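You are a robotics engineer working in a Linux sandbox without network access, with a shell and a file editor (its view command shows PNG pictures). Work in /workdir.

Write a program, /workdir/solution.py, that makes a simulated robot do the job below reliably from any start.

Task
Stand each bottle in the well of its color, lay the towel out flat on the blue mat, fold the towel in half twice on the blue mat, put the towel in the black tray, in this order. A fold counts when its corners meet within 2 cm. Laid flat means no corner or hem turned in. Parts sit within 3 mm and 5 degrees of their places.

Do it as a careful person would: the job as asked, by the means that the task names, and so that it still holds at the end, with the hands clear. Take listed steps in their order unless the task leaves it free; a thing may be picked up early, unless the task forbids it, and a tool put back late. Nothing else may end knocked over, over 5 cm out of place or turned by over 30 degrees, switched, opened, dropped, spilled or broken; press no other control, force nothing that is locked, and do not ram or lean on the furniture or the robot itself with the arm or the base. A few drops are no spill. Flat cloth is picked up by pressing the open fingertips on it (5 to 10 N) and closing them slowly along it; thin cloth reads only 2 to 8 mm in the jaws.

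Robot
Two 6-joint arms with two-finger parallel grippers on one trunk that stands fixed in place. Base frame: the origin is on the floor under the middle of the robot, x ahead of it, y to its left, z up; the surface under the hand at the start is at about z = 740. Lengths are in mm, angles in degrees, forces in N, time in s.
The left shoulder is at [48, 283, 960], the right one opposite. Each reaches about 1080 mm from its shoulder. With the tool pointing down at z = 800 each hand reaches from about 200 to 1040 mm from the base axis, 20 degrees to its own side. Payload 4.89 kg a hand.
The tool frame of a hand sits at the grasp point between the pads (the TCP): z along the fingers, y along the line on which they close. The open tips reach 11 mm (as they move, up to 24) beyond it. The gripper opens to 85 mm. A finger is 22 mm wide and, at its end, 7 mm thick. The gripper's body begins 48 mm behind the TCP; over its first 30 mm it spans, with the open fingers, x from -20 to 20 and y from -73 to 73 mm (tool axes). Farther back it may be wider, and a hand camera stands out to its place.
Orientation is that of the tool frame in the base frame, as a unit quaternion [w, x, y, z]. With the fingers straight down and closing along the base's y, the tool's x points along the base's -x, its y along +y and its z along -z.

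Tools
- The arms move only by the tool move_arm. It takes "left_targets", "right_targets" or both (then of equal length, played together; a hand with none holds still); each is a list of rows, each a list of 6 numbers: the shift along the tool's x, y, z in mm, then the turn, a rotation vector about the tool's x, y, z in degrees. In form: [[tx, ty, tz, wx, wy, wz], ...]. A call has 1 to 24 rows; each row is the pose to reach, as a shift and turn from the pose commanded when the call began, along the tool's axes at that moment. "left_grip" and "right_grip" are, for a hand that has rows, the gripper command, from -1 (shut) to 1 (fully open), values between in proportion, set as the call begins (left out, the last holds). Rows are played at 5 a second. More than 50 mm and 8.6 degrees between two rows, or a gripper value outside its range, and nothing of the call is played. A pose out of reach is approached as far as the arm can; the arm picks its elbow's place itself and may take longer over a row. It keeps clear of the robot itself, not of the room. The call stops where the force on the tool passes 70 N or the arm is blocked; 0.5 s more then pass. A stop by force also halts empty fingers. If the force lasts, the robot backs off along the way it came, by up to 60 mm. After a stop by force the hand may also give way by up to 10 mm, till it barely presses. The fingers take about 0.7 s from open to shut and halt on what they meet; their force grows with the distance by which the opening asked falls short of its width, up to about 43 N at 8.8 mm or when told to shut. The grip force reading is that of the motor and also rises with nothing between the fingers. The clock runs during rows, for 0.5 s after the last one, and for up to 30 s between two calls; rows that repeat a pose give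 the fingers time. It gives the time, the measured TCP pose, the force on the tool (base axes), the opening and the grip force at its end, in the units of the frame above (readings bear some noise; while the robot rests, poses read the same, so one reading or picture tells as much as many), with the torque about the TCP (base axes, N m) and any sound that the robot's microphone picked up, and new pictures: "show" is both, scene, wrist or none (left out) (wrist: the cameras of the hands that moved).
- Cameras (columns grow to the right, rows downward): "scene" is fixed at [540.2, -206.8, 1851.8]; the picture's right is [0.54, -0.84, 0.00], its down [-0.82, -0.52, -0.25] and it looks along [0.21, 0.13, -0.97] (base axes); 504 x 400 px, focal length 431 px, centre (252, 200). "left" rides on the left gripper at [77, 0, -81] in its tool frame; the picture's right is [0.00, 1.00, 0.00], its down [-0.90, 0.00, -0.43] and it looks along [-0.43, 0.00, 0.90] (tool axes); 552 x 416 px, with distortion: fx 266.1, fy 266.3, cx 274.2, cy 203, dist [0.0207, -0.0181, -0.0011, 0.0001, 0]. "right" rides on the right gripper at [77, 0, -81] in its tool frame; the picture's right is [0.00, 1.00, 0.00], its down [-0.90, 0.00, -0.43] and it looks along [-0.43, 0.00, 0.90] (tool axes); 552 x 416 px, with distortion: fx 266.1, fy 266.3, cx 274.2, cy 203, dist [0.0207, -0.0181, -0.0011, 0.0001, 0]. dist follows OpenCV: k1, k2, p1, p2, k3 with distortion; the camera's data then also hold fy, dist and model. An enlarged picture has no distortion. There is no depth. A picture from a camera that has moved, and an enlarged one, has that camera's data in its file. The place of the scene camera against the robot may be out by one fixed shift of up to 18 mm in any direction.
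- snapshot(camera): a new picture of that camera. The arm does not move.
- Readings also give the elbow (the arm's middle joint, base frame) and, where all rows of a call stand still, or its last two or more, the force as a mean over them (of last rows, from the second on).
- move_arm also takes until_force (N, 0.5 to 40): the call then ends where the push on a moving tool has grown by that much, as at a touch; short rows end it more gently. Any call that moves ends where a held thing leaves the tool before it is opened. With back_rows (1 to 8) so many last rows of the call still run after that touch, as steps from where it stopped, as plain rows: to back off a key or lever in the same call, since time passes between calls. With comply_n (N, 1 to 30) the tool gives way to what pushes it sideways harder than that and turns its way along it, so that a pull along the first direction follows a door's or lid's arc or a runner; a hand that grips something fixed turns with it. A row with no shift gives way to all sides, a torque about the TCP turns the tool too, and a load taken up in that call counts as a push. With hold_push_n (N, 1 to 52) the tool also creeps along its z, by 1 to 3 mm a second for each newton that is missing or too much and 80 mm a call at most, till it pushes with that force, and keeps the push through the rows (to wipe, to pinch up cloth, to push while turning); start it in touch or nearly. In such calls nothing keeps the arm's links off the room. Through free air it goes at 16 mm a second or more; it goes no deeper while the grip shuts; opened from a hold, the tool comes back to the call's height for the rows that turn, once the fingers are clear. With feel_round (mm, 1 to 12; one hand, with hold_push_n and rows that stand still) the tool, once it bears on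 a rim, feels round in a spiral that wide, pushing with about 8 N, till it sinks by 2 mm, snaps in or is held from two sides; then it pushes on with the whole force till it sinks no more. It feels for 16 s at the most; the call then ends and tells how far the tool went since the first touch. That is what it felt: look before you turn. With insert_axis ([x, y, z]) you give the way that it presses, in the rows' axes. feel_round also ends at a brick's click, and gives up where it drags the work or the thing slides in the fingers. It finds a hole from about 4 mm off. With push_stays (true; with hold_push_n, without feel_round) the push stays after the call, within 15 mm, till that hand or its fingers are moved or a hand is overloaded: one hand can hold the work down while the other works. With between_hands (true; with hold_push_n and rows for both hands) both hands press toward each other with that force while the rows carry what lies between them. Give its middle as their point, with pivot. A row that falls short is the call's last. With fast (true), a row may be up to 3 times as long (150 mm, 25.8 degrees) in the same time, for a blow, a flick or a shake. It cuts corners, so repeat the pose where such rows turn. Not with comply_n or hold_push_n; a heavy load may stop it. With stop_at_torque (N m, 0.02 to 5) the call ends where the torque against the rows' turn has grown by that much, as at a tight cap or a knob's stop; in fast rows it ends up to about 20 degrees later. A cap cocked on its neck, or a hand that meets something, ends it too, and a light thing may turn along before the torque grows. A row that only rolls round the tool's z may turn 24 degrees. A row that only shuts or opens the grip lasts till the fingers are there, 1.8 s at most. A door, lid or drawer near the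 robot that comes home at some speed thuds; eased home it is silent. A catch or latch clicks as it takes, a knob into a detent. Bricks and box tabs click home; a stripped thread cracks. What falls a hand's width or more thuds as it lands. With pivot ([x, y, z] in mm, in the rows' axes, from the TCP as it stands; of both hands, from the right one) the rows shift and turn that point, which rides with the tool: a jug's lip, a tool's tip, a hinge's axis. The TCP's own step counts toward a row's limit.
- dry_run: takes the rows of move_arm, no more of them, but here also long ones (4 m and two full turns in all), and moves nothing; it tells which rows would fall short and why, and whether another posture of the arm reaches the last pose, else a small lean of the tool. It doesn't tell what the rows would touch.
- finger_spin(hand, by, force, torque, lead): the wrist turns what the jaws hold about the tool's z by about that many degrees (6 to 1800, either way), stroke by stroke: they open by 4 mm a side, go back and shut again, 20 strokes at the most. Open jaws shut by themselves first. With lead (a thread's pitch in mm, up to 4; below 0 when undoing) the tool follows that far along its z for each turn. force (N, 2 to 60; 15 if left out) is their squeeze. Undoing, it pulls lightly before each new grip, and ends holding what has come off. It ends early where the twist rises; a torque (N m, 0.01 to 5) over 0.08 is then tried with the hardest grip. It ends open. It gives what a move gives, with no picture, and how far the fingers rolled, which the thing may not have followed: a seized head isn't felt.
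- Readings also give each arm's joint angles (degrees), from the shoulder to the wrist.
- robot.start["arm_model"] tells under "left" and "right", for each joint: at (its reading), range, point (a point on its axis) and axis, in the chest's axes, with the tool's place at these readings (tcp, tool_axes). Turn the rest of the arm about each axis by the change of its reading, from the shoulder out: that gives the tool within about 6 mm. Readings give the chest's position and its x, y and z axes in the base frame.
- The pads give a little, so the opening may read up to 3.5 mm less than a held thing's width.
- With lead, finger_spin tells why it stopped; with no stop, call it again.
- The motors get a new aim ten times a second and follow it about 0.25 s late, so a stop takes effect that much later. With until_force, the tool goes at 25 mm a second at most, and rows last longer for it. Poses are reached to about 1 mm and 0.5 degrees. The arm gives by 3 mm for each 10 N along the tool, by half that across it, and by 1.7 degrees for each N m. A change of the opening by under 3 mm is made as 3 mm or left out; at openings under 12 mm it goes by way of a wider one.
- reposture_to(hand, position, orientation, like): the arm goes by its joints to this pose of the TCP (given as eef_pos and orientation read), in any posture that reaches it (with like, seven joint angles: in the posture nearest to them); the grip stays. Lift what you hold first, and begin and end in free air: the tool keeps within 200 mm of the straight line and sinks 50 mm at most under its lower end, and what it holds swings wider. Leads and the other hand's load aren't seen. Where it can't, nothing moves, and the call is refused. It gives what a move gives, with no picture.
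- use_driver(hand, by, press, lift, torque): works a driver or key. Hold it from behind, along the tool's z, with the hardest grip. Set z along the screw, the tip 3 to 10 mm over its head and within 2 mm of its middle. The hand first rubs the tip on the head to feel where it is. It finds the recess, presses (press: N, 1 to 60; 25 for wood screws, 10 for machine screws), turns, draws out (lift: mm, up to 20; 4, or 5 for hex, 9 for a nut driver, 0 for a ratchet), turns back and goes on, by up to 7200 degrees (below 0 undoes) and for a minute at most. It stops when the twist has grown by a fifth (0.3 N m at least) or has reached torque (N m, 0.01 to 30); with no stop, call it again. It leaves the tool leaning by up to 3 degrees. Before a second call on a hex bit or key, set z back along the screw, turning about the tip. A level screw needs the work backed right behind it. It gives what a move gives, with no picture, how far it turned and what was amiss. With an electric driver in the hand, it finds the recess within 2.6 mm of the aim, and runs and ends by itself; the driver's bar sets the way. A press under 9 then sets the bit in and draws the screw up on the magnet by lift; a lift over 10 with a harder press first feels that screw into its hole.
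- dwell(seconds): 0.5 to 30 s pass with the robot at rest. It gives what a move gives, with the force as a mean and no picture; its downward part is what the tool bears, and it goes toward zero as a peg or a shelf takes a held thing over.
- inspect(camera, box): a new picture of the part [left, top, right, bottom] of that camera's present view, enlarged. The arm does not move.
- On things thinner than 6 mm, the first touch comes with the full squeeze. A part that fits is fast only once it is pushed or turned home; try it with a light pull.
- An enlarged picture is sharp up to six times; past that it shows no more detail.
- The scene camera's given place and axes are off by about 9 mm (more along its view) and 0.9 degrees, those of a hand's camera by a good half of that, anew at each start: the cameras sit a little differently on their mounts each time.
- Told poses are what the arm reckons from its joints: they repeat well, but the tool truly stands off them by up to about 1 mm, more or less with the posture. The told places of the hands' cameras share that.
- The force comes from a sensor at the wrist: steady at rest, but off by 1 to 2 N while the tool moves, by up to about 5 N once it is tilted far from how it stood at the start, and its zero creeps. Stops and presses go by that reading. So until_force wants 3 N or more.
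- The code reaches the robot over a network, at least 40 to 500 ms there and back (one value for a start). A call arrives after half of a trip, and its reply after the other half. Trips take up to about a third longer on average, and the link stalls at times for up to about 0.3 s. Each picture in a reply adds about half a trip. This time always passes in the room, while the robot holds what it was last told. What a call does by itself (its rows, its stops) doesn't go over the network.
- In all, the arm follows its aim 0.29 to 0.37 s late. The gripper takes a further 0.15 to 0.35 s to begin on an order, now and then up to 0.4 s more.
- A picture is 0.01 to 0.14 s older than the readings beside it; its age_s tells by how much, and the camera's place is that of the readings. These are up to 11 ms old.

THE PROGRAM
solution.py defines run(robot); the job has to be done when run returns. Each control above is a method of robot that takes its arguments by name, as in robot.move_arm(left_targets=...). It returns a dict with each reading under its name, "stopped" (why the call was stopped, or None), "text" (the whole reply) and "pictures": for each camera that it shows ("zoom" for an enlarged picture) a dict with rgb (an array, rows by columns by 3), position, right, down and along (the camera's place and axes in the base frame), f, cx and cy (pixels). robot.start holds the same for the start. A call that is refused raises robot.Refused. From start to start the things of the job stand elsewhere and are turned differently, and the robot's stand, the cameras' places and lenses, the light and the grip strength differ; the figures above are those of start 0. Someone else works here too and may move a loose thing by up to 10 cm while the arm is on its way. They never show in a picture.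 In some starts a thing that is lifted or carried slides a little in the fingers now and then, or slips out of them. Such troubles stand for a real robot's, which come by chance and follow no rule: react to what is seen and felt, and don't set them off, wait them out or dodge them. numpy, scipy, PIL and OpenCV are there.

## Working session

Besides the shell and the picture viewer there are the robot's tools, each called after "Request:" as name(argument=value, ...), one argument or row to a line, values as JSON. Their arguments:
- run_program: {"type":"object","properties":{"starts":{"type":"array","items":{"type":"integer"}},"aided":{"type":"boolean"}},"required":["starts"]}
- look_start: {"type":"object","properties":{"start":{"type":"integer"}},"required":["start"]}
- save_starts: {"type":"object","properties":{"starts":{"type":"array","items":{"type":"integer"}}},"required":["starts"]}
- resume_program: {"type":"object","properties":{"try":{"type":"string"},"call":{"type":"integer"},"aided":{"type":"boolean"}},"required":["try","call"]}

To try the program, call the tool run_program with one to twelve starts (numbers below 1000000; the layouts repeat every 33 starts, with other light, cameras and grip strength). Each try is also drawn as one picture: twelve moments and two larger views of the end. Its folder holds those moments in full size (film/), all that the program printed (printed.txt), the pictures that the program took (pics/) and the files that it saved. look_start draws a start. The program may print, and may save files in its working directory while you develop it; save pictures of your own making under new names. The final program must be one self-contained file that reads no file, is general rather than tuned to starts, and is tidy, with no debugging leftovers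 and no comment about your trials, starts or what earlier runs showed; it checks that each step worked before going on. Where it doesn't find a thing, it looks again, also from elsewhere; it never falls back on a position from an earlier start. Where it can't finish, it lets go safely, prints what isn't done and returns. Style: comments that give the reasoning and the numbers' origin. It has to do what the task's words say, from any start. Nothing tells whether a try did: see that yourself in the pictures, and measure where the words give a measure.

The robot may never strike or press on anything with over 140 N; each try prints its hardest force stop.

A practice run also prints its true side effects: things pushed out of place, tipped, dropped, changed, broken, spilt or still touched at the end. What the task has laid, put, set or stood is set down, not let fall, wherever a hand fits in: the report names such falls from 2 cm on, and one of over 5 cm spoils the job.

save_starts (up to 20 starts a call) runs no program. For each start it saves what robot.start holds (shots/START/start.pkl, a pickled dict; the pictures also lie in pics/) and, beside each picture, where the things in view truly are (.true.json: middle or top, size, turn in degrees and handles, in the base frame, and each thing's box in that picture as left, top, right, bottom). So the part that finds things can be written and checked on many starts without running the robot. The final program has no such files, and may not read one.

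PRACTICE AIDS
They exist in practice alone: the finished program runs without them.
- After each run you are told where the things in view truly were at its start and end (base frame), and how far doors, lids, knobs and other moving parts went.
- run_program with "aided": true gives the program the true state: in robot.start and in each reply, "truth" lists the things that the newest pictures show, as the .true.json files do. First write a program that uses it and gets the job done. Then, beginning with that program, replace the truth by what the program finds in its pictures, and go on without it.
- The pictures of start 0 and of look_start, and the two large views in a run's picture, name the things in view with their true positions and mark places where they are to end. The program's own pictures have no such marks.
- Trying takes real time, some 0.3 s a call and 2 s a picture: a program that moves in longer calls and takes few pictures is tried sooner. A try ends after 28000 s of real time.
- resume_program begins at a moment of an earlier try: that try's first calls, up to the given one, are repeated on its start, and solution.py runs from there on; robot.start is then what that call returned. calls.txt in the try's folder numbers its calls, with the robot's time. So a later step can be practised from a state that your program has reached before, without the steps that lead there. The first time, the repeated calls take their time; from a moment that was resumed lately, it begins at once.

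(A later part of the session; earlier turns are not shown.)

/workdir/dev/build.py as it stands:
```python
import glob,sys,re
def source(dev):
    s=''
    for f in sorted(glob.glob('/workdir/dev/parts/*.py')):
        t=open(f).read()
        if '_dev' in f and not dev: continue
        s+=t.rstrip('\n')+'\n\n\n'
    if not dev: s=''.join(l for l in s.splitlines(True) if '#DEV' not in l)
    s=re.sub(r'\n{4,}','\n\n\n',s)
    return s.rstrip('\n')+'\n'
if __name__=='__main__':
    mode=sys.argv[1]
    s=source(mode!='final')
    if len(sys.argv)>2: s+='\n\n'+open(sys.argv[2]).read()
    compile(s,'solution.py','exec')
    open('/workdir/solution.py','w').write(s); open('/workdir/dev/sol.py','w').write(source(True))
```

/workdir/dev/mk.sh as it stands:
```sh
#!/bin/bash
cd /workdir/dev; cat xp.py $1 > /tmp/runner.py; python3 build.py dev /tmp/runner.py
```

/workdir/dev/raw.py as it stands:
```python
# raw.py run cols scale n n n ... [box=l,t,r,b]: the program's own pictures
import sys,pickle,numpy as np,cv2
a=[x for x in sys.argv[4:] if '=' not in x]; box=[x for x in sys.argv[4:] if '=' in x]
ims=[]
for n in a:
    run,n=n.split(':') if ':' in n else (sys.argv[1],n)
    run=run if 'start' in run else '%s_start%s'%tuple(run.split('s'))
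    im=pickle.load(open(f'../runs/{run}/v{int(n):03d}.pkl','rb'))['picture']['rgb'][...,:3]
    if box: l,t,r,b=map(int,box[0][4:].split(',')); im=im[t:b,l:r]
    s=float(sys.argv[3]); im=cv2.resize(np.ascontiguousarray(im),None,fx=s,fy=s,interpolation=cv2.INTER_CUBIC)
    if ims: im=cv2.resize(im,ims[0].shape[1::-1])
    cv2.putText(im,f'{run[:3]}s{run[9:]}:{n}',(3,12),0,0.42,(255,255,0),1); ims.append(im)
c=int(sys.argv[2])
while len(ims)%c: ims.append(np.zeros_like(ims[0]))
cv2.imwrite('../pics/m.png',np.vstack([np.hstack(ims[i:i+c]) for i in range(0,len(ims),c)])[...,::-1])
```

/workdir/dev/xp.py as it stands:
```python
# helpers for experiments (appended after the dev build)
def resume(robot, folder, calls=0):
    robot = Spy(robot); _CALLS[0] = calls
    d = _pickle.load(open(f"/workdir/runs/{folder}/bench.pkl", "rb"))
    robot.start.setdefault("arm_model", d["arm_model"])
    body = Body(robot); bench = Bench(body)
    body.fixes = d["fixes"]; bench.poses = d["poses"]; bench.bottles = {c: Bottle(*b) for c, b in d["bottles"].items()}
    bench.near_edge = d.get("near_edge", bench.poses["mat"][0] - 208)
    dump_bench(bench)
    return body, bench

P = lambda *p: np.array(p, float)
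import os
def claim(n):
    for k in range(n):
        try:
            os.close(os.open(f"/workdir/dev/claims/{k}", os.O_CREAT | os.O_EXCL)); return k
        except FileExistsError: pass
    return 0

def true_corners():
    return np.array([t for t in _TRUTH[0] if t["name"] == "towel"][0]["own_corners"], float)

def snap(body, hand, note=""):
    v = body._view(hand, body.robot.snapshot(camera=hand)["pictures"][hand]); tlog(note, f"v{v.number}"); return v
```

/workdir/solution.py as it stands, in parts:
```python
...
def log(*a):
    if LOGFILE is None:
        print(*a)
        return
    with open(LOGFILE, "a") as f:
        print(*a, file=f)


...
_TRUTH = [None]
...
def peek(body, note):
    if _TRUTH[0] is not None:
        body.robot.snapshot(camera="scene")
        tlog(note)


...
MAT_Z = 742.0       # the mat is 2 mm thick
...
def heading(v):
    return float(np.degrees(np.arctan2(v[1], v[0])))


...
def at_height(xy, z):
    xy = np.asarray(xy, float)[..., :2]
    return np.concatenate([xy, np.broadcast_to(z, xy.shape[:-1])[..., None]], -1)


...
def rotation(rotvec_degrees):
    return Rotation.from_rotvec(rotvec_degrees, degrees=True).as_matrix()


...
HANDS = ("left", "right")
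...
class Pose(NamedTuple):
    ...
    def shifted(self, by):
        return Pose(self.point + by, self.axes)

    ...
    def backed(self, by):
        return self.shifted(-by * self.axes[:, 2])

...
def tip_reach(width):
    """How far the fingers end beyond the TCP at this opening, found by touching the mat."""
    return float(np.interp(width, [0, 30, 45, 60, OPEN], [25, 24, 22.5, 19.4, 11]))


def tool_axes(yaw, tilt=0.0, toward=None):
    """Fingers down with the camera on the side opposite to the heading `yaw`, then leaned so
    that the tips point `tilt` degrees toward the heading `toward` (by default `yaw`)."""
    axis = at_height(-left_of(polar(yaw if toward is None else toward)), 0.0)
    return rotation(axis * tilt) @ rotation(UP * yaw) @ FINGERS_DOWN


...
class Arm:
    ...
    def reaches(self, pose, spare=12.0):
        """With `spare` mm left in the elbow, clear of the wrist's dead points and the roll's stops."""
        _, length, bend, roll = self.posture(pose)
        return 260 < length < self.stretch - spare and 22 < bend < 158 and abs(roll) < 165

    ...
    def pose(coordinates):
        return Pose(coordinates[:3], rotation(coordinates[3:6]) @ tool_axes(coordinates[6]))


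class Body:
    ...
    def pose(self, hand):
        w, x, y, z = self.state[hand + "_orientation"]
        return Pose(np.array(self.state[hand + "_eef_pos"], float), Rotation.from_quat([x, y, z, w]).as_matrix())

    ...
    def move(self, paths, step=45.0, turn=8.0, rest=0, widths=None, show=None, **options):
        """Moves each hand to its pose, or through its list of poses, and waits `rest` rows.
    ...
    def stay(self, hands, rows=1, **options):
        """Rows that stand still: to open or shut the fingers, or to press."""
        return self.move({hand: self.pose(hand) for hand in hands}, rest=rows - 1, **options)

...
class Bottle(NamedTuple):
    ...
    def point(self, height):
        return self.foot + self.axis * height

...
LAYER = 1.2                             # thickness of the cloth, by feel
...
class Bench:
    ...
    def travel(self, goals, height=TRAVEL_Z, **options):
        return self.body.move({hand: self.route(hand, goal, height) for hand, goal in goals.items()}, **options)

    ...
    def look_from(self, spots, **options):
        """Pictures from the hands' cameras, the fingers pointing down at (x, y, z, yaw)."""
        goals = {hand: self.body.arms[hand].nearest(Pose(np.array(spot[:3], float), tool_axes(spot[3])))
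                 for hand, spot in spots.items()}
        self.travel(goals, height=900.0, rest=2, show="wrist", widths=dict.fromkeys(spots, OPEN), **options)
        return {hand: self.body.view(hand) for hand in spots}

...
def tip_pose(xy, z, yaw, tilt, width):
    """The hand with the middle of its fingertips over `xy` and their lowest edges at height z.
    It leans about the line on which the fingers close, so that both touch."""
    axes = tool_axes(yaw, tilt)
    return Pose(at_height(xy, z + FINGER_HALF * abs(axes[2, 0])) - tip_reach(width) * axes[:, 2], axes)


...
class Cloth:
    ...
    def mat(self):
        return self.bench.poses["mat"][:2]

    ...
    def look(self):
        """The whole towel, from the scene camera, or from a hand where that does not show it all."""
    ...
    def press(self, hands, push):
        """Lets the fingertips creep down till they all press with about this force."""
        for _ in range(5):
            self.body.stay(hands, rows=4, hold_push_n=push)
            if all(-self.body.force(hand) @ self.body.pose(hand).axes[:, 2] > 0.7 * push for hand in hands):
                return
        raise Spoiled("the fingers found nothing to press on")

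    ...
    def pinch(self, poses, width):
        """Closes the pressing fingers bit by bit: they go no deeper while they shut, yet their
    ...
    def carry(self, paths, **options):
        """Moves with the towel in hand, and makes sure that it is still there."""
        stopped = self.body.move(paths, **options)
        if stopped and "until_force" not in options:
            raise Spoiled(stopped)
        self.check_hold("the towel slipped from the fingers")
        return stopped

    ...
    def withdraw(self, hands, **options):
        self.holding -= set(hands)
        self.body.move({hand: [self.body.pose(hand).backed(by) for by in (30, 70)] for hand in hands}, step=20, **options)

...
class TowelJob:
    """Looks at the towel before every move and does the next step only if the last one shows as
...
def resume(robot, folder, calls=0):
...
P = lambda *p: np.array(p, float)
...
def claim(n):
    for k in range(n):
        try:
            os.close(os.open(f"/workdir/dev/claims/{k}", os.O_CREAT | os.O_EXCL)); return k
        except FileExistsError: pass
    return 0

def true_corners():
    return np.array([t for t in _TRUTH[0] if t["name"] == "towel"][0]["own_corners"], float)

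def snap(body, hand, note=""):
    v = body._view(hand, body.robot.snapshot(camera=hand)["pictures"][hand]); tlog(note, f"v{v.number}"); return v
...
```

```bash
cd /workdir/dev; for r in 055 056 057; do echo $r; grep -vE "^  view" ../runs/${r}_start12/log.txt | cut -c1-170; done; python3 raw.py 055s12 4 0.75 1 3 056s12:1 056s12:2 056s12:3 056s12:4 057s12:1 057s12:2 057s12:3 057s12:4 057s12:5
```

```text
055
  [#169 431.7s/6] L[817.  104.8 800. ] e[-1.  -0.2 -1.4] F[0.  0.6 0.6] w60.0 R[ 817.4 -104.2  803.9] e[-0.6  0.8  2.5] F[ 0.  -0.5  0.6] w60.0 {'left_grip': 0.41, 'right
  [#170 433.3s/8] L[818.1 105.6 763.8] e[0.1 0.6 0.4] F[0.  0.4 0.2] w60.0 R[ 818.2 -104.8  763.3] e[ 0.2  0.2 -0.1] F[-0.2 -0.3  0.5] w60.0  
  [#171 434.9s/10] L[818.  105.4 760.9] e[-0.1 -0.2 -2.9] F[-0.7  1.4  4. ] w60.0 T[23.  1. -4.] lev0.23 R[ 818.3 -104.9  760.8] e[ 0.1 -0.1 -2.5] F[-1.4 -0.6  4.4] w60.0
T #172 touch [[649, -198, 747], [652, -201, 743], [651, 194, 743], [646, 193, 744]] 0.51 755.0 d01 6 d23 5 d03 391 d12 395 max 395
  [#173 437.4s/19] L[784.1 105.9 760.9] e[1.1 0.5 0. ] F[2.7 1.3 3.1] w60.0 T[ 19.   -0.9 -10. ] lev0.34 R[ 783.6 -105.3  761. ] e[ 0.3 -0.4  0.2] F[ 4.1 -0.4  3.4] w60.0
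T #174 pushed [[648, -198, 747], [652, -201, 743], [651, 194, 743], [646, 193, 744]] 0.46 763.0 d01 6 d23 5 d03 391 d12 395 max 395
  [#175 439.8s/33] L[748.5 105.7 761. ] e[-0.6 -0.2  0.1] F[2.6 1.7 3.2] w60.0 T[ 23.   -2.8 -10.1] lev0.34 R[ 748.2 -105.   760.7] e[-0.4  0.3 -0.3] F[ 1.2 -0.1  1.2] w6
T #176 pushed [[648, -199, 747], [652, -201, 743], [651, 195, 743], [645, 193, 744]] 0.36 775.0 d01 6 d23 6 d03 392 d12 396 max 396
  [#177 442.3s/48] L[713.8 105.9 761. ] e[0.3 0.2 0. ] F[2.3 0.9 3.6] w60.0 T[18.  -7.9 -8.1] lev0.34 R[ 713.9 -105.2  760.8] e[ 0.7 -0.2  0.1] F[3.6 0.1 2.7] w60.0 T[-10
T #178 pushed [[643, -195, 746], [652, -201, 743], [619, 186, 743], [613, 182, 744]] 0.27 779.0 d01 11 d23 7 d03 378 d12 388 max 388
  [#179 444.0s/58] L[727.7 105.8 860.8] e[-1.1 -0.1 -0.2] F[-0.2  0.9 -0.3] w60.0 R[ 728.7 -105.1  859.1] e[-0.2  0.1 -1.7] F[-0.6  0.  -0.4] w60.0  
  [#180 448.0s/64] L[471.3 520.7 998.8] e[ 1.3  0.7 -1.2] F[0.3 0.4 0.5] w60.0  
  [#181 451.1s/69] R[469.5  -0.8 837.3] e[-0.5 -0.8 47.3] F[-0.5 -2.6  1.1] w60.0  
T #182 end [[643, -195, 745], [652, -201, 743], [618, 185, 742], [612, 181, 744]] 0.33 776.0 d01 11 d23 7 d03 377 d12 387 max 387
  [#183 455.7s/75] R[ 471.  -519.9 1000. ] e[1.  0.1 0. ] F[-0.1  0.1  0.2] w60.0  
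T #185 look [[643, -195, 745], [652, -201, 743], [618, 185, 742], [612, 181, 744]] 0.33 776.0 d01 11 d23 7 d03 377 d12 387 max 387 v3 area 0.325 open 1.00 [697.7  -2.    
056
  [#169 431.3s/6] R[649.1  -1.5 795.3] e[-0.6  0.5  1.7] F[-0.1 -0.8  0.4] w32.0 {'right_grip': -0.25} 
  [#170 432.9s/9] R[652.1  -1.6 770.6] e[ 0.3  0.4 -0.1] F[-0.1 -0.6  0.7] w32.0  
  [#171 434.5s/16] R[652.3  -1.7 766.8] e[ 0.2 -0.1 -3.8] F[-1.8 -1.2  9.5] w32.4 T[25.  -1.8 -3.1] lev4.78 {'hold_push_n': 6.0} 
T #172 touch [[649, -198, 747], [652, -201, 743], [651, 194, 743], [646, 193, 744]] 0.51 755.0 d01 6 d23 5 d03 391 d12 395 max 395 v1
  [#173 436.5s/25] R[657.   -1.7 767.1] e[-0.6  0.   0.3] F[-3.8  0.4  5. ] w22.1 T[6.  7.7 3.7] lev4.70 {'hold_push_n': 6.0, 'right_grip': -0.5} 
  [#174 438.5s/34] R[664.   -2.1 768.3] e[ 1.7 -0.4  1.2] F[ 0.4 -1.7  7. ] w9.9 T[5.  8.  0.7] lev5.18 {'hold_push_n': 6.0, 'right_grip': -0.75} 
T #175 closing [[632, -183, 745], [652, -201, 743], [651, 194, 743], [638, 182, 744]] 0.47 762.0 d01 27 d23 18 d03 365 d12 395 max 395 v2
  [#176 440.5s/44] R[668.1  -2.3 767.9] e[-1.2 -0.2 -0.4] F[-3.6 -0.1  6.4] w2.3 T[ 3.  -1.2  1.9] lev4.70 {'hold_push_n': 6.0, 'right_grip': -1.0} 
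T #177 closing [[632, -183, 745], [652, -201, 743], [651, 194, 743], [638, 182, 744]] 0.47 762.0 d01 27 d23 18 d03 365 d12 395 max 395 v3
  [#178 443.6s/59] R[642.9  -2.4 801.3] e[ 0.4 -0.2 -2.2] F[ 0.1 -2.3  0.7] w2.3  
T #179 pitched [[626, -174, 746], [652, -201, 743], [651, 194, 743], [621, 167, 743]] 0.48 798.0 d01 38 d23 40 d03 341 d12 395 max 395 v4
057
  [#169 431.3s/5] R[658.3  -2.  794. ] e[-0.4  0.   2.1] F[ 0.2 -1.   0.8] w48.1 {'right_grip': 0.13} 
  [#170 432.9s/8] R[660.7  -2.1 768.7] e[ 0.4 -0.1 -0.3] F[ 0.  -0.7  0.6] w48.1  
  [#171 434.5s/13] R[661.   -2.  764.8] e[ 0.3  0.1 -3.9] F[-0.8 -1.   7.5] w48.3 T[25.  -0.8 -3. ] lev3.89 {'hold_push_n': 6.0} 
T #172 touch [[649, -198, 747], [652, -201, 743], [651, 194, 743], [646, 193, 744]] 0.51 755.0 d01 6 d23 5 d03 391 d12 395 max 395 v1
  [#173 436.5s/21] R[665.   -1.3 766.1] e[-2.   0.7  1.3] F[-6.6  0.3  9.2] w36.1 T[28.  -2.1  2.9] lev3.80 {'hold_push_n': 6.0, 'right_grip': -0.15} 
  [#174 438.4s/30] R[672.3  -1.2 767. ] e[1.3 0.1 0.9] F[-2.5 -0.9  5.8] w23.9 T[9.  1.8 4.1] lev3.97 {'hold_push_n': 6.0, 'right_grip': -0.44} 
T #175 closing [[648, -196, 747], [651, -200, 743], [651, 194, 743], [645, 191, 745]] 0.49 760.0 d01 6 d23 7 d03 387 d12 394 max 394 v2
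  [#176 440.4s/41] R[679.4  -1.7 767.2] e[ 1.1 -0.5  0.2] F[-1.  -0.5  4.4] w12.0 T[-8.   2.8  2.2] lev4.37 {'hold_push_n': 6.0, 'right_grip': -0.72} 
T #177 closing [[648, -192, 746], [650, -196, 743], [650, 191, 743], [645, 188, 745]] 0.48 763.0 d01 5 d23 6 d03 380 d12 387 max 387 v3
  [#178 442.4s/52] R[684.1  -1.3 767.5] e[-1.3  0.4  0.3] F[-4.3  0.5  5.2] w7.1 T[-3.   4.7  4.3] lev3.89 {'hold_push_n': 6.0, 'right_grip': -1.0} 
T #179 closing [[648, -191, 746], [650, -194, 743], [650, 191, 743], [646, 187, 745]] 0.47 763.0 d01 5 d23 6 d03 378 d12 385 max 385 v4
  [#180 445.5s/70] R[658.7  -1.7 800.6] e[ 0.6 -0.3 -2.5] F[-0.1 -2.   0.1] w6.0  
T #181 pitched [[644, -183, 746], [647, -186, 743], [645, 181, 743], [641, 178, 744]] 0.45 800.0 d01 5 d23 5 d03 361 d12 367 max 367 v5
```

View /workdir/pics/m.png

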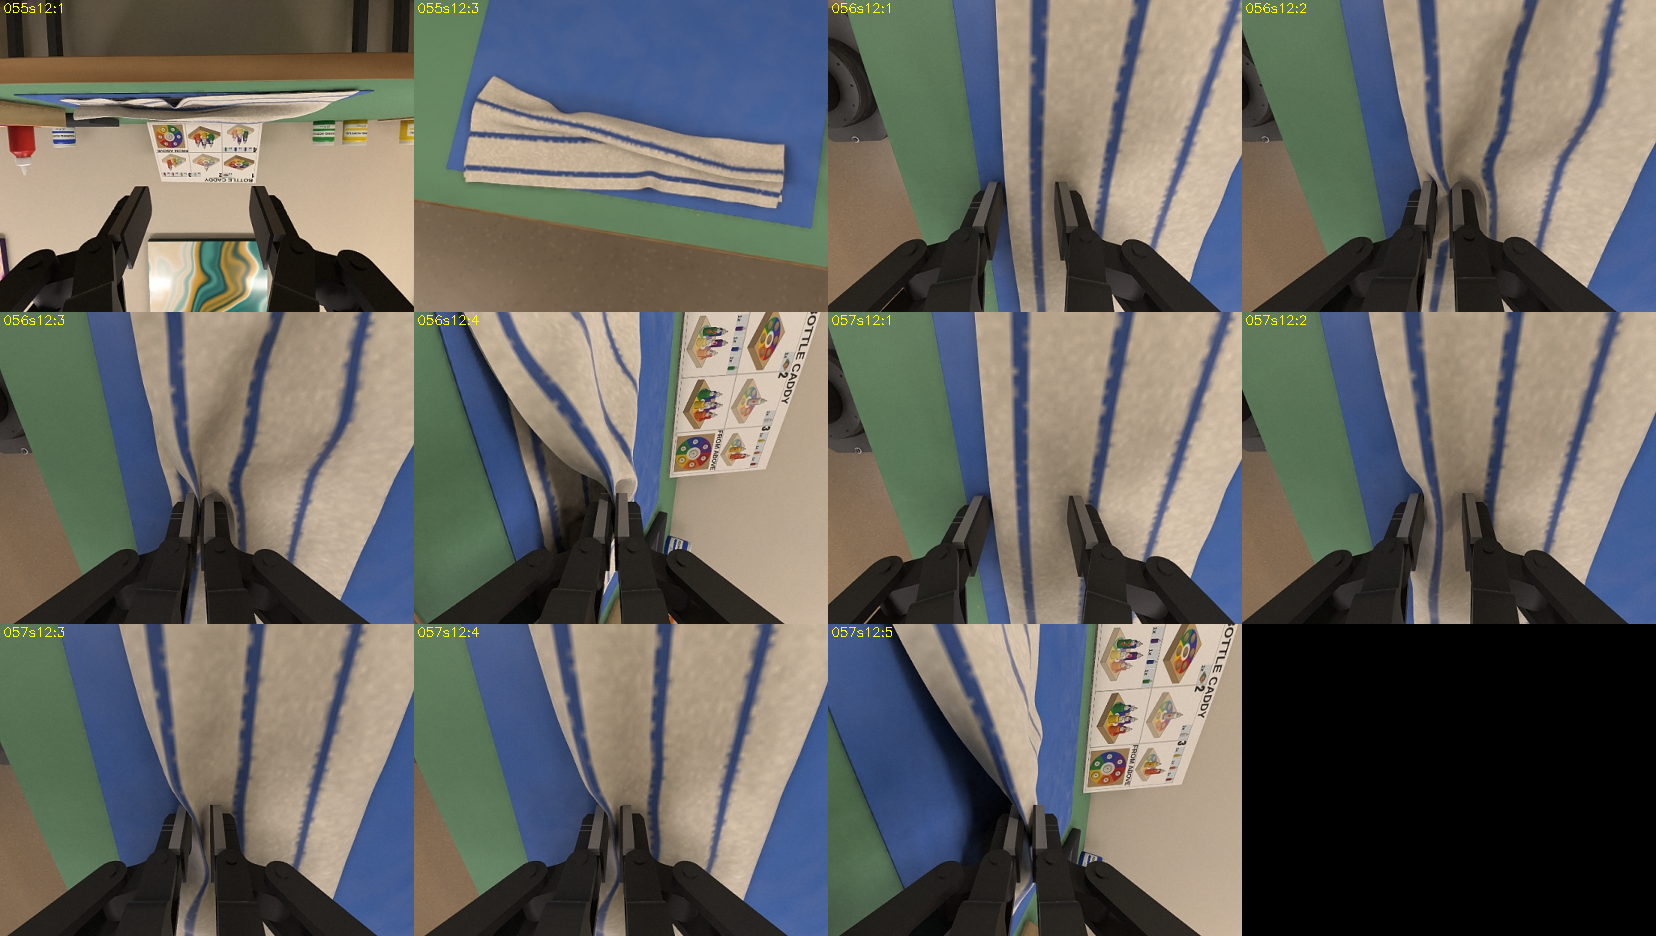

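```bash
cd /workdir/dev; cat > r3.py <<'EOF'
X, Y = P(1, 0), P(0, 1)
def scoop(cloth, hand, edge, inward, D, yaw, tilt=4.0, push=6.0):
    body = cloth.body
    W = D + 8
    axes = tool_axes(yaw, tilt, heading(inward)); slope = abs(axes[2, 1])
    grip = Pose(at_height(edge + (D - W / 2) * inward, MAT_Z + (W / 2 + 7) * slope + 1) - tip_reach(W) * axes[:, 2], axes)
    cloth.bench.travel({hand: grip.backed(25)}, height=900.0, widths={hand: W})
    body.move({hand: grip.backed(2)}, step=12)
    cloth.press([hand], push); cloth.holding.add(hand)
    n = int(np.ceil(W / 12)); start = body.pose(hand)
    for opening in np.linspace(W, 0, n + 1)[1:]:
        aim = start.point + at_height(inward * (W - max(opening, 5)) / 2, 0.0)
        body.move({hand: Pose(at_height(aim, body.pose(hand).point[2]), start.axes)}, rest=1, widths={hand: opening}, hold_push_n=push)

def fold2(job, D=40, roll=90, off=0.0, pitch=72, WL=45.0, high=14, end=-40, rise=10):
    cloth, body, bench, f = job.cloth, job.cloth.body, job.bench, job.folder
    log("variant", dict(D=D, roll=roll, off=off, pitch=pitch, high=high))
    c = true_corners() if _TRUTH[0] else None
    hem, fold = P(646, -2.5), P(794, -2.5)
    scoop(cloth, "right", hem + off * Y, X, D, -90); peek(body, "scooped")
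    def R(tip, t, r=0):
        a = tool_axes(-90, t, 0) @ rotation(P(0, 0, r)); return Pose(tip - 25 * a[:, 2], a)
    tip = body.pose("right").tip
    L = tip_pose(fold - 7 * X, MAT_Z + 2 * LAYER, 0, 0, WL)
    body.move({"right": [R(tip + P(0, 0, 8), 30), R(tip + P(0, 0, 18), 55)]}, step=10)
    bench.travel({"left": L.backed(70)}, height=920.0, widths={"left": WL})
    cloth.pinch({"left": L}, WL); snap(body, "right", "pinched")
    lt, rt = body.pose("left").tip, body.pose("right").tip
    dx, dy = rt[0] - lt[0], rt[1] - lt[1]
    log("span", dx, dy)
    def way(*stations):
        out = {h: [] for h in HANDS}
        for y, z, k in stations:
            p = at_height(cloth.mat + [-45, end + y], MAT_Z + z)
            for swing in sorted(range(-45, 46, 5), key=abs):
                a = rotation([swing, 0, 0]) @ tool_axes(0); l = Pose(p - 25 * a[:, 2], a)
                if body.arms["left"].reaches(l): break
            out["left"].append(l); out["right"].append(R(p + P(dx, dy, rise), pitch, roll * k))
        return out
    y0 = lt[1] - cloth.mat[1] - end
    cloth.carry(way((y0, 110, 0), (235, 215, 0)), step=22, rest=4)
    snap(body, "left", "hanging")
    cloth.carry(way((222, 170, 0), (110, 75, 0.6), (45, 28, 0.9), (0, high, 1)), step=16, rest=1)
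    snap(body, "right", "down"); snap(body, "left")
    body.stay(HANDS, rows=2, widths={"left": 24.0, "right": 20.0}); peek(body, "opened")
    body.move({"left": body.pose("left").shifted(P(0, -30, 0)), "right": body.pose("right").backed(45)}, step=8); peek(body, "out")
    cloth.withdraw(HANDS)
    cloth.look()
    snap(body, "scene", "end")
    v = bench.look_from({"right": (740, 60, 900, 0)})["right"]

def run(robot):
    body, bench = resume(robot, "044_start12", 168)
    job = TowelJob(bench)
    V = [dict(), dict(roll=0, off=10.0, pitch=55, rise=8)]
    try: fold2(job, **V[claim(len(V))])
    except Spoiled as e: log("SPOILED", e)
EOF
rm -f claims/*; ./mk.sh r3.py; python3 - <<'EOF'
import sys; sys.path.insert(0,'/workdir')
import solution as S, numpy as np
a=S.tool_axes(-90,72,0)
for r in (0,90,-90): 
    b=a@S.rotation(np.array([0,0,r],float)); print(r, 'camera dir', b[:,0].round(2), 'z', b[:,2].round(2))
EOF
```

```text
0 camera dir [-0.  1. -0.] z [ 0.9  0.  -0.3]
90 camera dir [0.3 0.  0.9] z [ 0.9  0.  -0.3]
-90 camera dir [-0.3  0.  -0.9] z [ 0.9  0.  -0.3]
```

Request:
resume_program(
  try="044_start12",
  call=168,
  aided=true,
)

```text
start 12: the program ran to its end; ended at 502 s after 35 calls; force stops 0; side effects: none; picture: runs/058_start12/film.png
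truly, at the start (base frame, mm): color wheel caddy middle [693.0, -364.0, 758.0], turned 13.0 degrees; white squeeze bottle middle [786.0, 2.0, 798.0], turned 166.0 degrees; red squeeze bottle middle [925.0, 39.0, 798.0], turned 22.0 degrees; orange squeeze bottle middle [830.0, -162.0, 798.0], turned 179.0 degrees; yellow squeeze bottle middle [913.0, -148.0, 798.0], turned 59.0 degrees; green squeeze bottle middle [679.0, 35.0, 798.0], turned 78.0 degrees; blue squeeze bottle middle [773.0, -81.0, 798.0], turned 124.0 degrees; purple squeeze bottle middle [910.0, -52.0, 798.0], turned -178.0 degrees; towel middle [826.0, 359.0, 760.0], its own corners [[809.0, 337.0, 753.0], [912.0, 256.0, 758.0], [873.0, 362.0, 758.0], [728.0, 466.0, 741.0]], 27% lying open; blue mat top [815.0, -15.0, 742.0], turned -90.0 degrees; linen tray top [925.0, -398.0, 744.0], turned -96.0 degrees; black tray middle [925.0, -398.0, 752.0], turned -96.0 degrees
truly, at the end (base frame, mm): color wheel caddy middle [693.0, -364.0, 758.0], turned 13.0 degrees; white squeeze bottle middle [693.0, -365.0, 804.0], turned 166.0 degrees; red squeeze bottle middle [709.0, -312.0, 804.0], turned 92.0 degrees; orange squeeze bottle middle [747.0, -351.0, 804.0], turned -161.0 degrees; yellow squeeze bottle middle [731.0, -405.0, 804.0], turned 59.0 degrees; green squeeze bottle middle [678.0, -416.0, 804.0], turned 62.0 degrees; blue squeeze bottle middle [640.0, -377.0, 804.0], turned 134.0 degrees; purple squeeze bottle middle [656.0, -324.0, 804.0], turned 147.0 degrees; towel middle [676.0, -39.0, 758.0], its own corners [[622.0, -115.0, 741.0], [613.0, -103.0, 742.0], [611.0, 23.0, 741.0], [575.0, -21.0, 741.0]], 19% lying open; blue mat top [815.0, -15.0, 742.0], turned -90.0 degrees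; linen tray top [925.0, -398.0, 744.0], turned -96.0 degrees
```

Request:
resume_program(
  try="044_start12",
  call=168,
  aided=true,
)

```text
start 12: the program ran to its end; ended at 463 s after 16 calls; force stops 0; side effects: drop towel is still touched; picture: runs/059_start12/film.png
truly, at the start (base frame, mm): color wheel caddy middle [693.0, -364.0, 758.0], turned 13.0 degrees; white squeeze bottle middle [786.0, 2.0, 798.0], turned 166.0 degrees; red squeeze bottle middle [925.0, 39.0, 798.0], turned 22.0 degrees; orange squeeze bottle middle [830.0, -162.0, 798.0], turned 179.0 degrees; yellow squeeze bottle middle [913.0, -148.0, 798.0], turned 59.0 degrees; green squeeze bottle middle [679.0, 35.0, 798.0], turned 78.0 degrees; blue squeeze bottle middle [773.0, -81.0, 798.0], turned 124.0 degrees; purple squeeze bottle middle [910.0, -52.0, 798.0], turned -178.0 degrees; towel middle [826.0, 359.0, 760.0], its own corners [[809.0, 337.0, 753.0], [912.0, 256.0, 758.0], [873.0, 362.0, 758.0], [728.0, 466.0, 741.0]], 27% lying open; blue mat top [815.0, -15.0, 742.0], turned -90.0 degrees; linen tray top [925.0, -398.0, 744.0], turned -96.0 degrees; black tray middle [925.0, -398.0, 752.0], turned -96.0 degrees
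truly, at the end (base frame, mm): color wheel caddy middle [693.0, -364.0, 758.0], turned 13.0 degrees; white squeeze bottle middle [693.0, -365.0, 804.0], turned 166.0 degrees; red squeeze bottle middle [709.0, -312.0, 804.0], turned 92.0 degrees; orange squeeze bottle middle [747.0, -351.0, 804.0], turned -161.0 degrees; yellow squeeze bottle middle [731.0, -405.0, 804.0], turned 59.0 degrees; green squeeze bottle middle [678.0, -416.0, 804.0], turned 62.0 degrees; blue squeeze bottle middle [640.0, -377.0, 804.0], turned 134.0 degrees; purple squeeze bottle middle [656.0, -324.0, 804.0], turned 147.0 degrees; towel middle [718.0, -2.0, 746.0], its own corners [[643.0, -178.0, 747.0], [642.0, -177.0, 743.0], [652.0, 181.0, 743.0], [649.0, 179.0, 745.0]], 46% lying open; blue mat top [815.0, -15.0, 742.0], turned -90.0 degrees; linen tray top [925.0, -398.0, 744.0], turned -96.0 degrees; leaflet middle [1192.0, -4.0, 873.0], turned -85.0 degrees; black tray middle [925.0, -398.0, 752.0], turned -96.0 degrees
```

```bash
cd /workdir/dev; for r in 058 059; do echo $r; grep -vE "^  view|hold_push" ../runs/${r}_start12/log.txt | cut -c1-190; done; python3 raw.py 058s12 4 0.75 1 2 3 4 6 8 059s12:1 059s12:2 059s12:3 059s12:4 059s12:6 059s12:8
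```

```text
058
variant {'D': 40, 'roll': 90, 'off': 0.0, 'pitch': 72, 'high': 14}
  [#169 431.5s/5] R[658.3  -2.2 793.5] e[-0.4  0.3  1.6] F[ 0.3 -0.6  0.8] w48.1 {'right_grip': 0.13} 
  [#170 433.1s/9] R[660.6  -2.4 769.3] e[0.3 0.1 0.3] F[-0.2 -0.6  0.5] w48.1  
T #176 scooped [[644, -187, 745], [646, -187, 743], [649, 190, 743], [644, 186, 745]] 0.47 765.0 d01 3 d23 7 d03 373 d12 377 max 377
  [#177 444.1s/62] R[662.8  -2.  772.4] e[ 0.4  0.1 -2.3] F[-0.1 -1.9  0.9] w4.8  
  [#178 449.2s/83] L[785.9  -2.  835.2] e[-1.1  0.5 -1.7] F[-0.4  0.5  0.7] w44.9 {'left_grip': 0.06} 
  [#179 451.2s/91] L[787.1  -2.4 768.9] e[0.1 0.1 0. ] F[-0.4  0.5  0.9] w44.9  
T #185 pinched [[650, -187, 746], [649, -186, 743], [657, 186, 743], [657, 181, 745]] 0.46 773.0 d01 3 d23 5 d03 368 d12 372 max 373 v1
span -104.24040904182175 -0.9324959500707992
  [#186 464.8s/153] L[766.7 179.7 976. ] e[-2.4 -0.2 -6. ] F[-3.3  0.5  0.3] w2.1 R[641.1 178.3 975.5] e[-0.  -0.7  0.8] F[ 3.3 -2.5 -0.1] w4.8  
T #187 hanging [[606, 141, 822], [608, 150, 823], [612, 189, 807], [614, 212, 819]] 0.14 975.0 d01 9 d23 26 d03 72 d12 42 max 72 v2
  [#188 470.5s/179] L[769.3  37.7 829.2] e[ 0.2 92.8 48.2] F[-6.1  1.4  0.4] w2.1 R[641.8  37.7 821.8] e[ 0.7 93.7 48.1] F[ 5.6 -2.8  0.7] w4.4  
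  [#189 476.1s/209] L[768.2   1.4 801.7] e[-0.9 56.5 20.7] F[-8.4  1.2  0.1] w2.3 R[642.6   1.5 795.6] e[ 1.5 57.5 21.9] F[ 8.  -2.   1.3] w3.9  
  [#190 479.3s/226] L[768.2 -54.4 781.2] e[-0.9  0.7  0.2] F[-8.2  1.1  0.7] w2.1 R[642.3 -53.1 775.6] e[1.2 2.9 1.9] F[7.5 1.6 5. ] w3.9  
T #191 down [[619, -95, 774], [614, -89, 771], [610, 23, 741], [579, -26, 741]] 0.18 814.0 d01 8 d23 58 d03 86 d12 116 max 123 v3
T #192  [[619, -95, 774], [614, -89, 771], [610, 23, 741], [579, -26, 741]] 0.18 814.0 d01 8 d23 58 d03 86 d12 116 max 123 v4
  [#193 482.4s/245] L[766.2 -54.4 781. ] e[-2.   0.  -0.2] F[0.3 0.8 0.4] w23.9 R[643.4 -51.9 777.2] e[1.1 1.2 1.6] F[-0.9 -2.5  0.3] w20.0 {'left_grip': -0.44, 'right_grip': -0.53} 
T #194 opened [[618, -102, 769], [614, -95, 767], [611, 23, 741], [578, -25, 741]] 0.18 810.0 d01 8 d23 58 d03 91 d12 121 max 128
  [#195 484.7s/256] L[770.9 -84.5 781.3] e[ 4.7 -0.1  0.3] F[-0.1  0.8 -0.1] w23.9 R[596.9 -55.  786.1] e[-3.5 -2.8 -4.4] F[ 0.3 -2.4  0.6] w20.0  
T #196 out [[622, -115, 744], [614, -104, 743], [611, 23, 741], [575, -21, 741]] 0.18 798.0 d01 14 d23 57 d03 105 d12 127 max 138
  [#197 486.6s/263] L[771.  -84.6 851.4] e[ 0.4 -0.1  0.1] F[-0.1  0.4  0.1] w23.9 R[530.5 -54.8 808.3] e[0.1 0.4 0.5] F[ 0.1 -2.2  0.4] w20.0  
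  [#198 492.1s/270] L[578.3 294.4 990. ] e[ 108.3 -225.6  -10. ] F[0.1 0.6 0.1] w23.9 R[ 491.8 -345.4  988.2] e[ 21.8 174.6 -11.8] F[ 0.  -0.7  0.2] w20.0  
  [#199 495.9s/273] L[ 468.3  518.4 1002.5] e[-1.7 -1.6  2.5] F[0.2 0.2 0.4] w23.9 R[ 467.9 -520.4  998.5] e[-2.1 -0.4 -1.5] F[ 0.1 -0.2  0.1] w20.0  
T #201 look [[622, -115, 741], [613, -103, 742], [611, 23, 741], [575, -21, 741]] 0.19 794.0 d01 15 d23 57 d03 105 d12 126 max 138 v6 area 0.178 open 0.97 [668.9 -17.2  25. ] [175.4 148. ] [
T #202 end [[622, -115, 741], [613, -103, 742], [611, 23, 741], [575, -21, 741]] 0.19 794.0 d01 15 d23 57 d03 105 d12 126 max 138 v7
  [#203 502.3s/281] R[738.5  60.6 901.3] e[-1.5  0.6  1.3] F[-0.3 -0.3  0.1] w84.9 {'right_grip': 1.0} 
059
variant {'D': 40, 'roll': 0, 'off': 10.0, 'pitch': 55, 'high': 14}
  [#169 431.5s/5] R[658.5   8.  794.1] e[-0.2  0.5  2.2] F[ 0.4 -0.6  0.8] w48.1 {'right_grip': 0.13} 
  [#170 433.1s/8] R[659.9   7.5 768.4] e[-0.4  0.  -0.6] F[-0.2 -0.6  0.5] w48.1  
T #176 scooped [[640, -178, 747], [642, -179, 743], [646, 182, 743], [641, 180, 744]] 0.47 766.0 d01 5 d23 5 d03 358 d12 361 max 361
  [#177 443.4s/53] R[663.3   7.3 772.1] e[ 0.5 -0.1 -3.2] F[ 0.7 -2.5  1.1] w2.8  
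  [#178 448.1s/68] L[785.8  -2.3 835.6] e[-1.2  0.2 -1.3] F[-0.3  1.   0.5] w44.9 {'left_grip': 0.06} 
  [#179 450.1s/75] L[787.1  -2.1 768.6] e[ 0.1  0.4 -0.3] F[-0.2  0.4  0.8] w44.9  
SPOILED the fingers closed on nothingTraceback (most recent call last):
  File "/workdir/dev/raw.py", line 8, in <module>
    im=pickle.load(open(f'../runs/{run}/v{int(n):03d}.pkl','rb'))['picture']['rgb'][...,:3]
                   ~~~~^^^^^^^^^^^^^^^^^^^^^^^^^^^^^^^^^^^^^^^^^
FileNotFoundError: [Errno 2] No such file or directory: '../runs/059_start12/v001.pkl'
```

```bash
cd /workdir/dev; grep -E "hold_push" ../runs/059_start12/log.txt | cut -c1-150;  grep -E "hold_push" ../runs/058_start12/log.txt | cut -c1-150; cat ../runs/058_start12/calls.txt | tail -22 | cut -c1-200; python3 raw.py 058s12 3 0.9 1 2 3 4 6 8
```

```text
  [#171 434.7s/13] R[660.8   7.7 765. ] e[ 0.9  0.2 -3.4] F[-0.7 -1.   7.3] w48.3 T[23.   2.1 -1.8] lev3.89 {'hold_push_n': 6.0} 
  [#172 436.5s/21] R[665.5   8.  766.3] e[-1.3  0.3  1.3] F[-7.4 -0.6  7.6] w35.6 T[26.   5.9  1.4] lev3.40 {'hold_push_n': 6.0, 'right_grip': -0.15} 
  [#173 437.7s/26] R[673.2   7.4 766.9] e[ 0.4 -0.3  0.6] F[-4.9  0.   5.3] w22.8 T[15.   5.   0.4] lev4.37 {'hold_push_n': 6.0, 'right_grip': -0.44} 
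  [#174 438.9s/31] R[679.7   7.5 767.3] e[ 0.9 -0.2  0.4] F[-1.9 -0.7  7.4] w10.8 T[-6.   6.  -0.6] lev4.13 {'hold_push_n': 6.0, 'right_grip': -0.72} 
  [#175 440.7s/39] R[681.6   7.4 767.9] e[-0.7 -0.3  0.6] F[-4.  -1.3  8. ] w3.9 T[2.  8.9 1.6] lev3.80 {'hold_push_n': 6.0, 'right_grip': -1.0} 
  [#180 451.7s/82] L[787.2  -2.7 765.3] e[ 0.1 -0.6 -3.3] F[-2.2  2.   8.5] w45.5 T[19.  6.  0.] lev0.11 {'hold_push_n': 8.0} 
  [#181 454.1s/93] L[787.7  -2.5 766.8] e[0.5 0.2 1.5] F[-0.9  0.1  8.4] w32.9 T[16.  2. -3.] lev0.00 {'hold_push_n': 8.0, 'left_grip': -0.21} 
  [#182 455.7s/100] L[788.1  -2.7 767.5] e[ 0.4 -0.2  0.7] F[0.4 1.5 8.2] w22.1 T[ 7. -1.  1.] lev0.34 {'hold_push_n': 8.0, 'left_grip': -0.47} 
  [#183 457.2s/107] L[788.   -1.5 767.8] e[-0.1  1.2  0.3] F[-0.8  3.6  7.7] w10.8 T[ 4. -2.  1.] lev0.69 {'hold_push_n': 8.0, 'left_grip': -0.74} 
  [#184 463.0s/132] L[788.1  -1.  767.5] e[ 0.1  0.5 -0.3] F[-0.2  4.   7.9] w0.5 T[-3.   8.   2.1] lev0.46 {'hold_push_n': 8.0, 'left_grip': -1.0} 
  [#171 434.7s/13] R[660.7  -2.4 765. ] e[ 0.1  0.  -4.3] F[-1.4 -1.2  7.9] w48.3 T[22.   7.  -1.5] lev3.73 {'hold_push_n': 6.0} 
  [#172 436.5s/22] R[665.6  -2.  766.2] e[-1.1  0.4  1.2] F[-6.8 -0.5  8.3] w35.6 T[27.   7.9  1.5] lev3.40 {'hold_push_n': 6.0, 'right_grip': -0.15} 
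  [#173 438.4s/30] R[673.3  -2.6 766.9] e[ 0.6 -0.2  0.7] F[-2.   0.3  5.8] w23.7 T[13.   5.9  1.4] lev4.37 {'hold_push_n': 6.0, 'right_grip': -0.44} 
  [#174 439.5s/36] R[679.8  -2.6 767.4] e[ 1.1 -0.2  0.5] F[-1.4 -1.8  6.1] w10.3 T[-5.9  8.9  2.6] lev3.81 {'hold_push_n': 6.0, 'right_grip': -0.72} 
  [#175 441.4s/46] R[681.2  -2.1 767.3] e[-1.   0.3 -0.1] F[-4.4 -1.9  7.2] w6.0 T[-7.   7.7  4.5] lev3.89 {'hold_push_n': 6.0, 'right_grip': -1.0} 
  [#180 452.8s/97] L[786.9  -2.8 765.2] e[-0.2 -0.4 -3.7] F[-2.7  1.7  9.6] w45.5 T[18.   6.   0.1] lev0.23 {'hold_push_n': 8.0} 
  [#181 454.5s/104] L[787.7  -3.4 766.8] e[ 0.8 -0.6  1.6] F[-1.1 -0.3  8.9] w32.9 T[22.   0.  -2.9] lev0.23 {'hold_push_n': 8.0, 'left_grip': -0.21} 
  [#182 456.1s/111] L[787.9  -1.5 767.4] e[0.2 1.9 0.6] F[-0.9  4.7  8.1] w21.6 T[-2.  3.  0.] lev0.46 {'hold_push_n': 8.0, 'left_grip': -0.47} 
  [#183 457.7s/117] L[787.6  -1.5 767.8] e[-0.3  0.   0.4] F[-0.8  3.8  7.8] w11.3 T[ 1.  3. -2.] lev0.46 {'hold_push_n': 8.0, 'left_grip': -0.74} 
  [#184 459.7s/124] L[787.8  -2.1 768. ] e[ 0.2 -0.6  0.2] F[-2.   2.2  9.8] w7.1 T[ 7.  11.  -4.9] lev0.46 {'hold_push_n': 8.0, 'left_grip': -1.0} 
182 456.1 s move_arm
183 457.7 s move_arm
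184 459.7 s move_arm
185 459.8 s snapshot
186 464.8 s move_arm
187 464.9 s snapshot
188 470.5 s move_arm
189 476.1 s move_arm
190 479.3 s move_arm
191 479.3 s snapshot
192 479.5 s snapshot
193 482.4 s move_arm
194 482.5 s snapshot
195 484.7 s move_arm
196 484.8 s snapshot
197 486.6 s move_arm
198 492.1 s move_arm
199 495.9 s move_arm
200 496.0 s snapshot
201 496.3 s inspect
202 496.5 s snapshot
203 502.3 s move_arm
```

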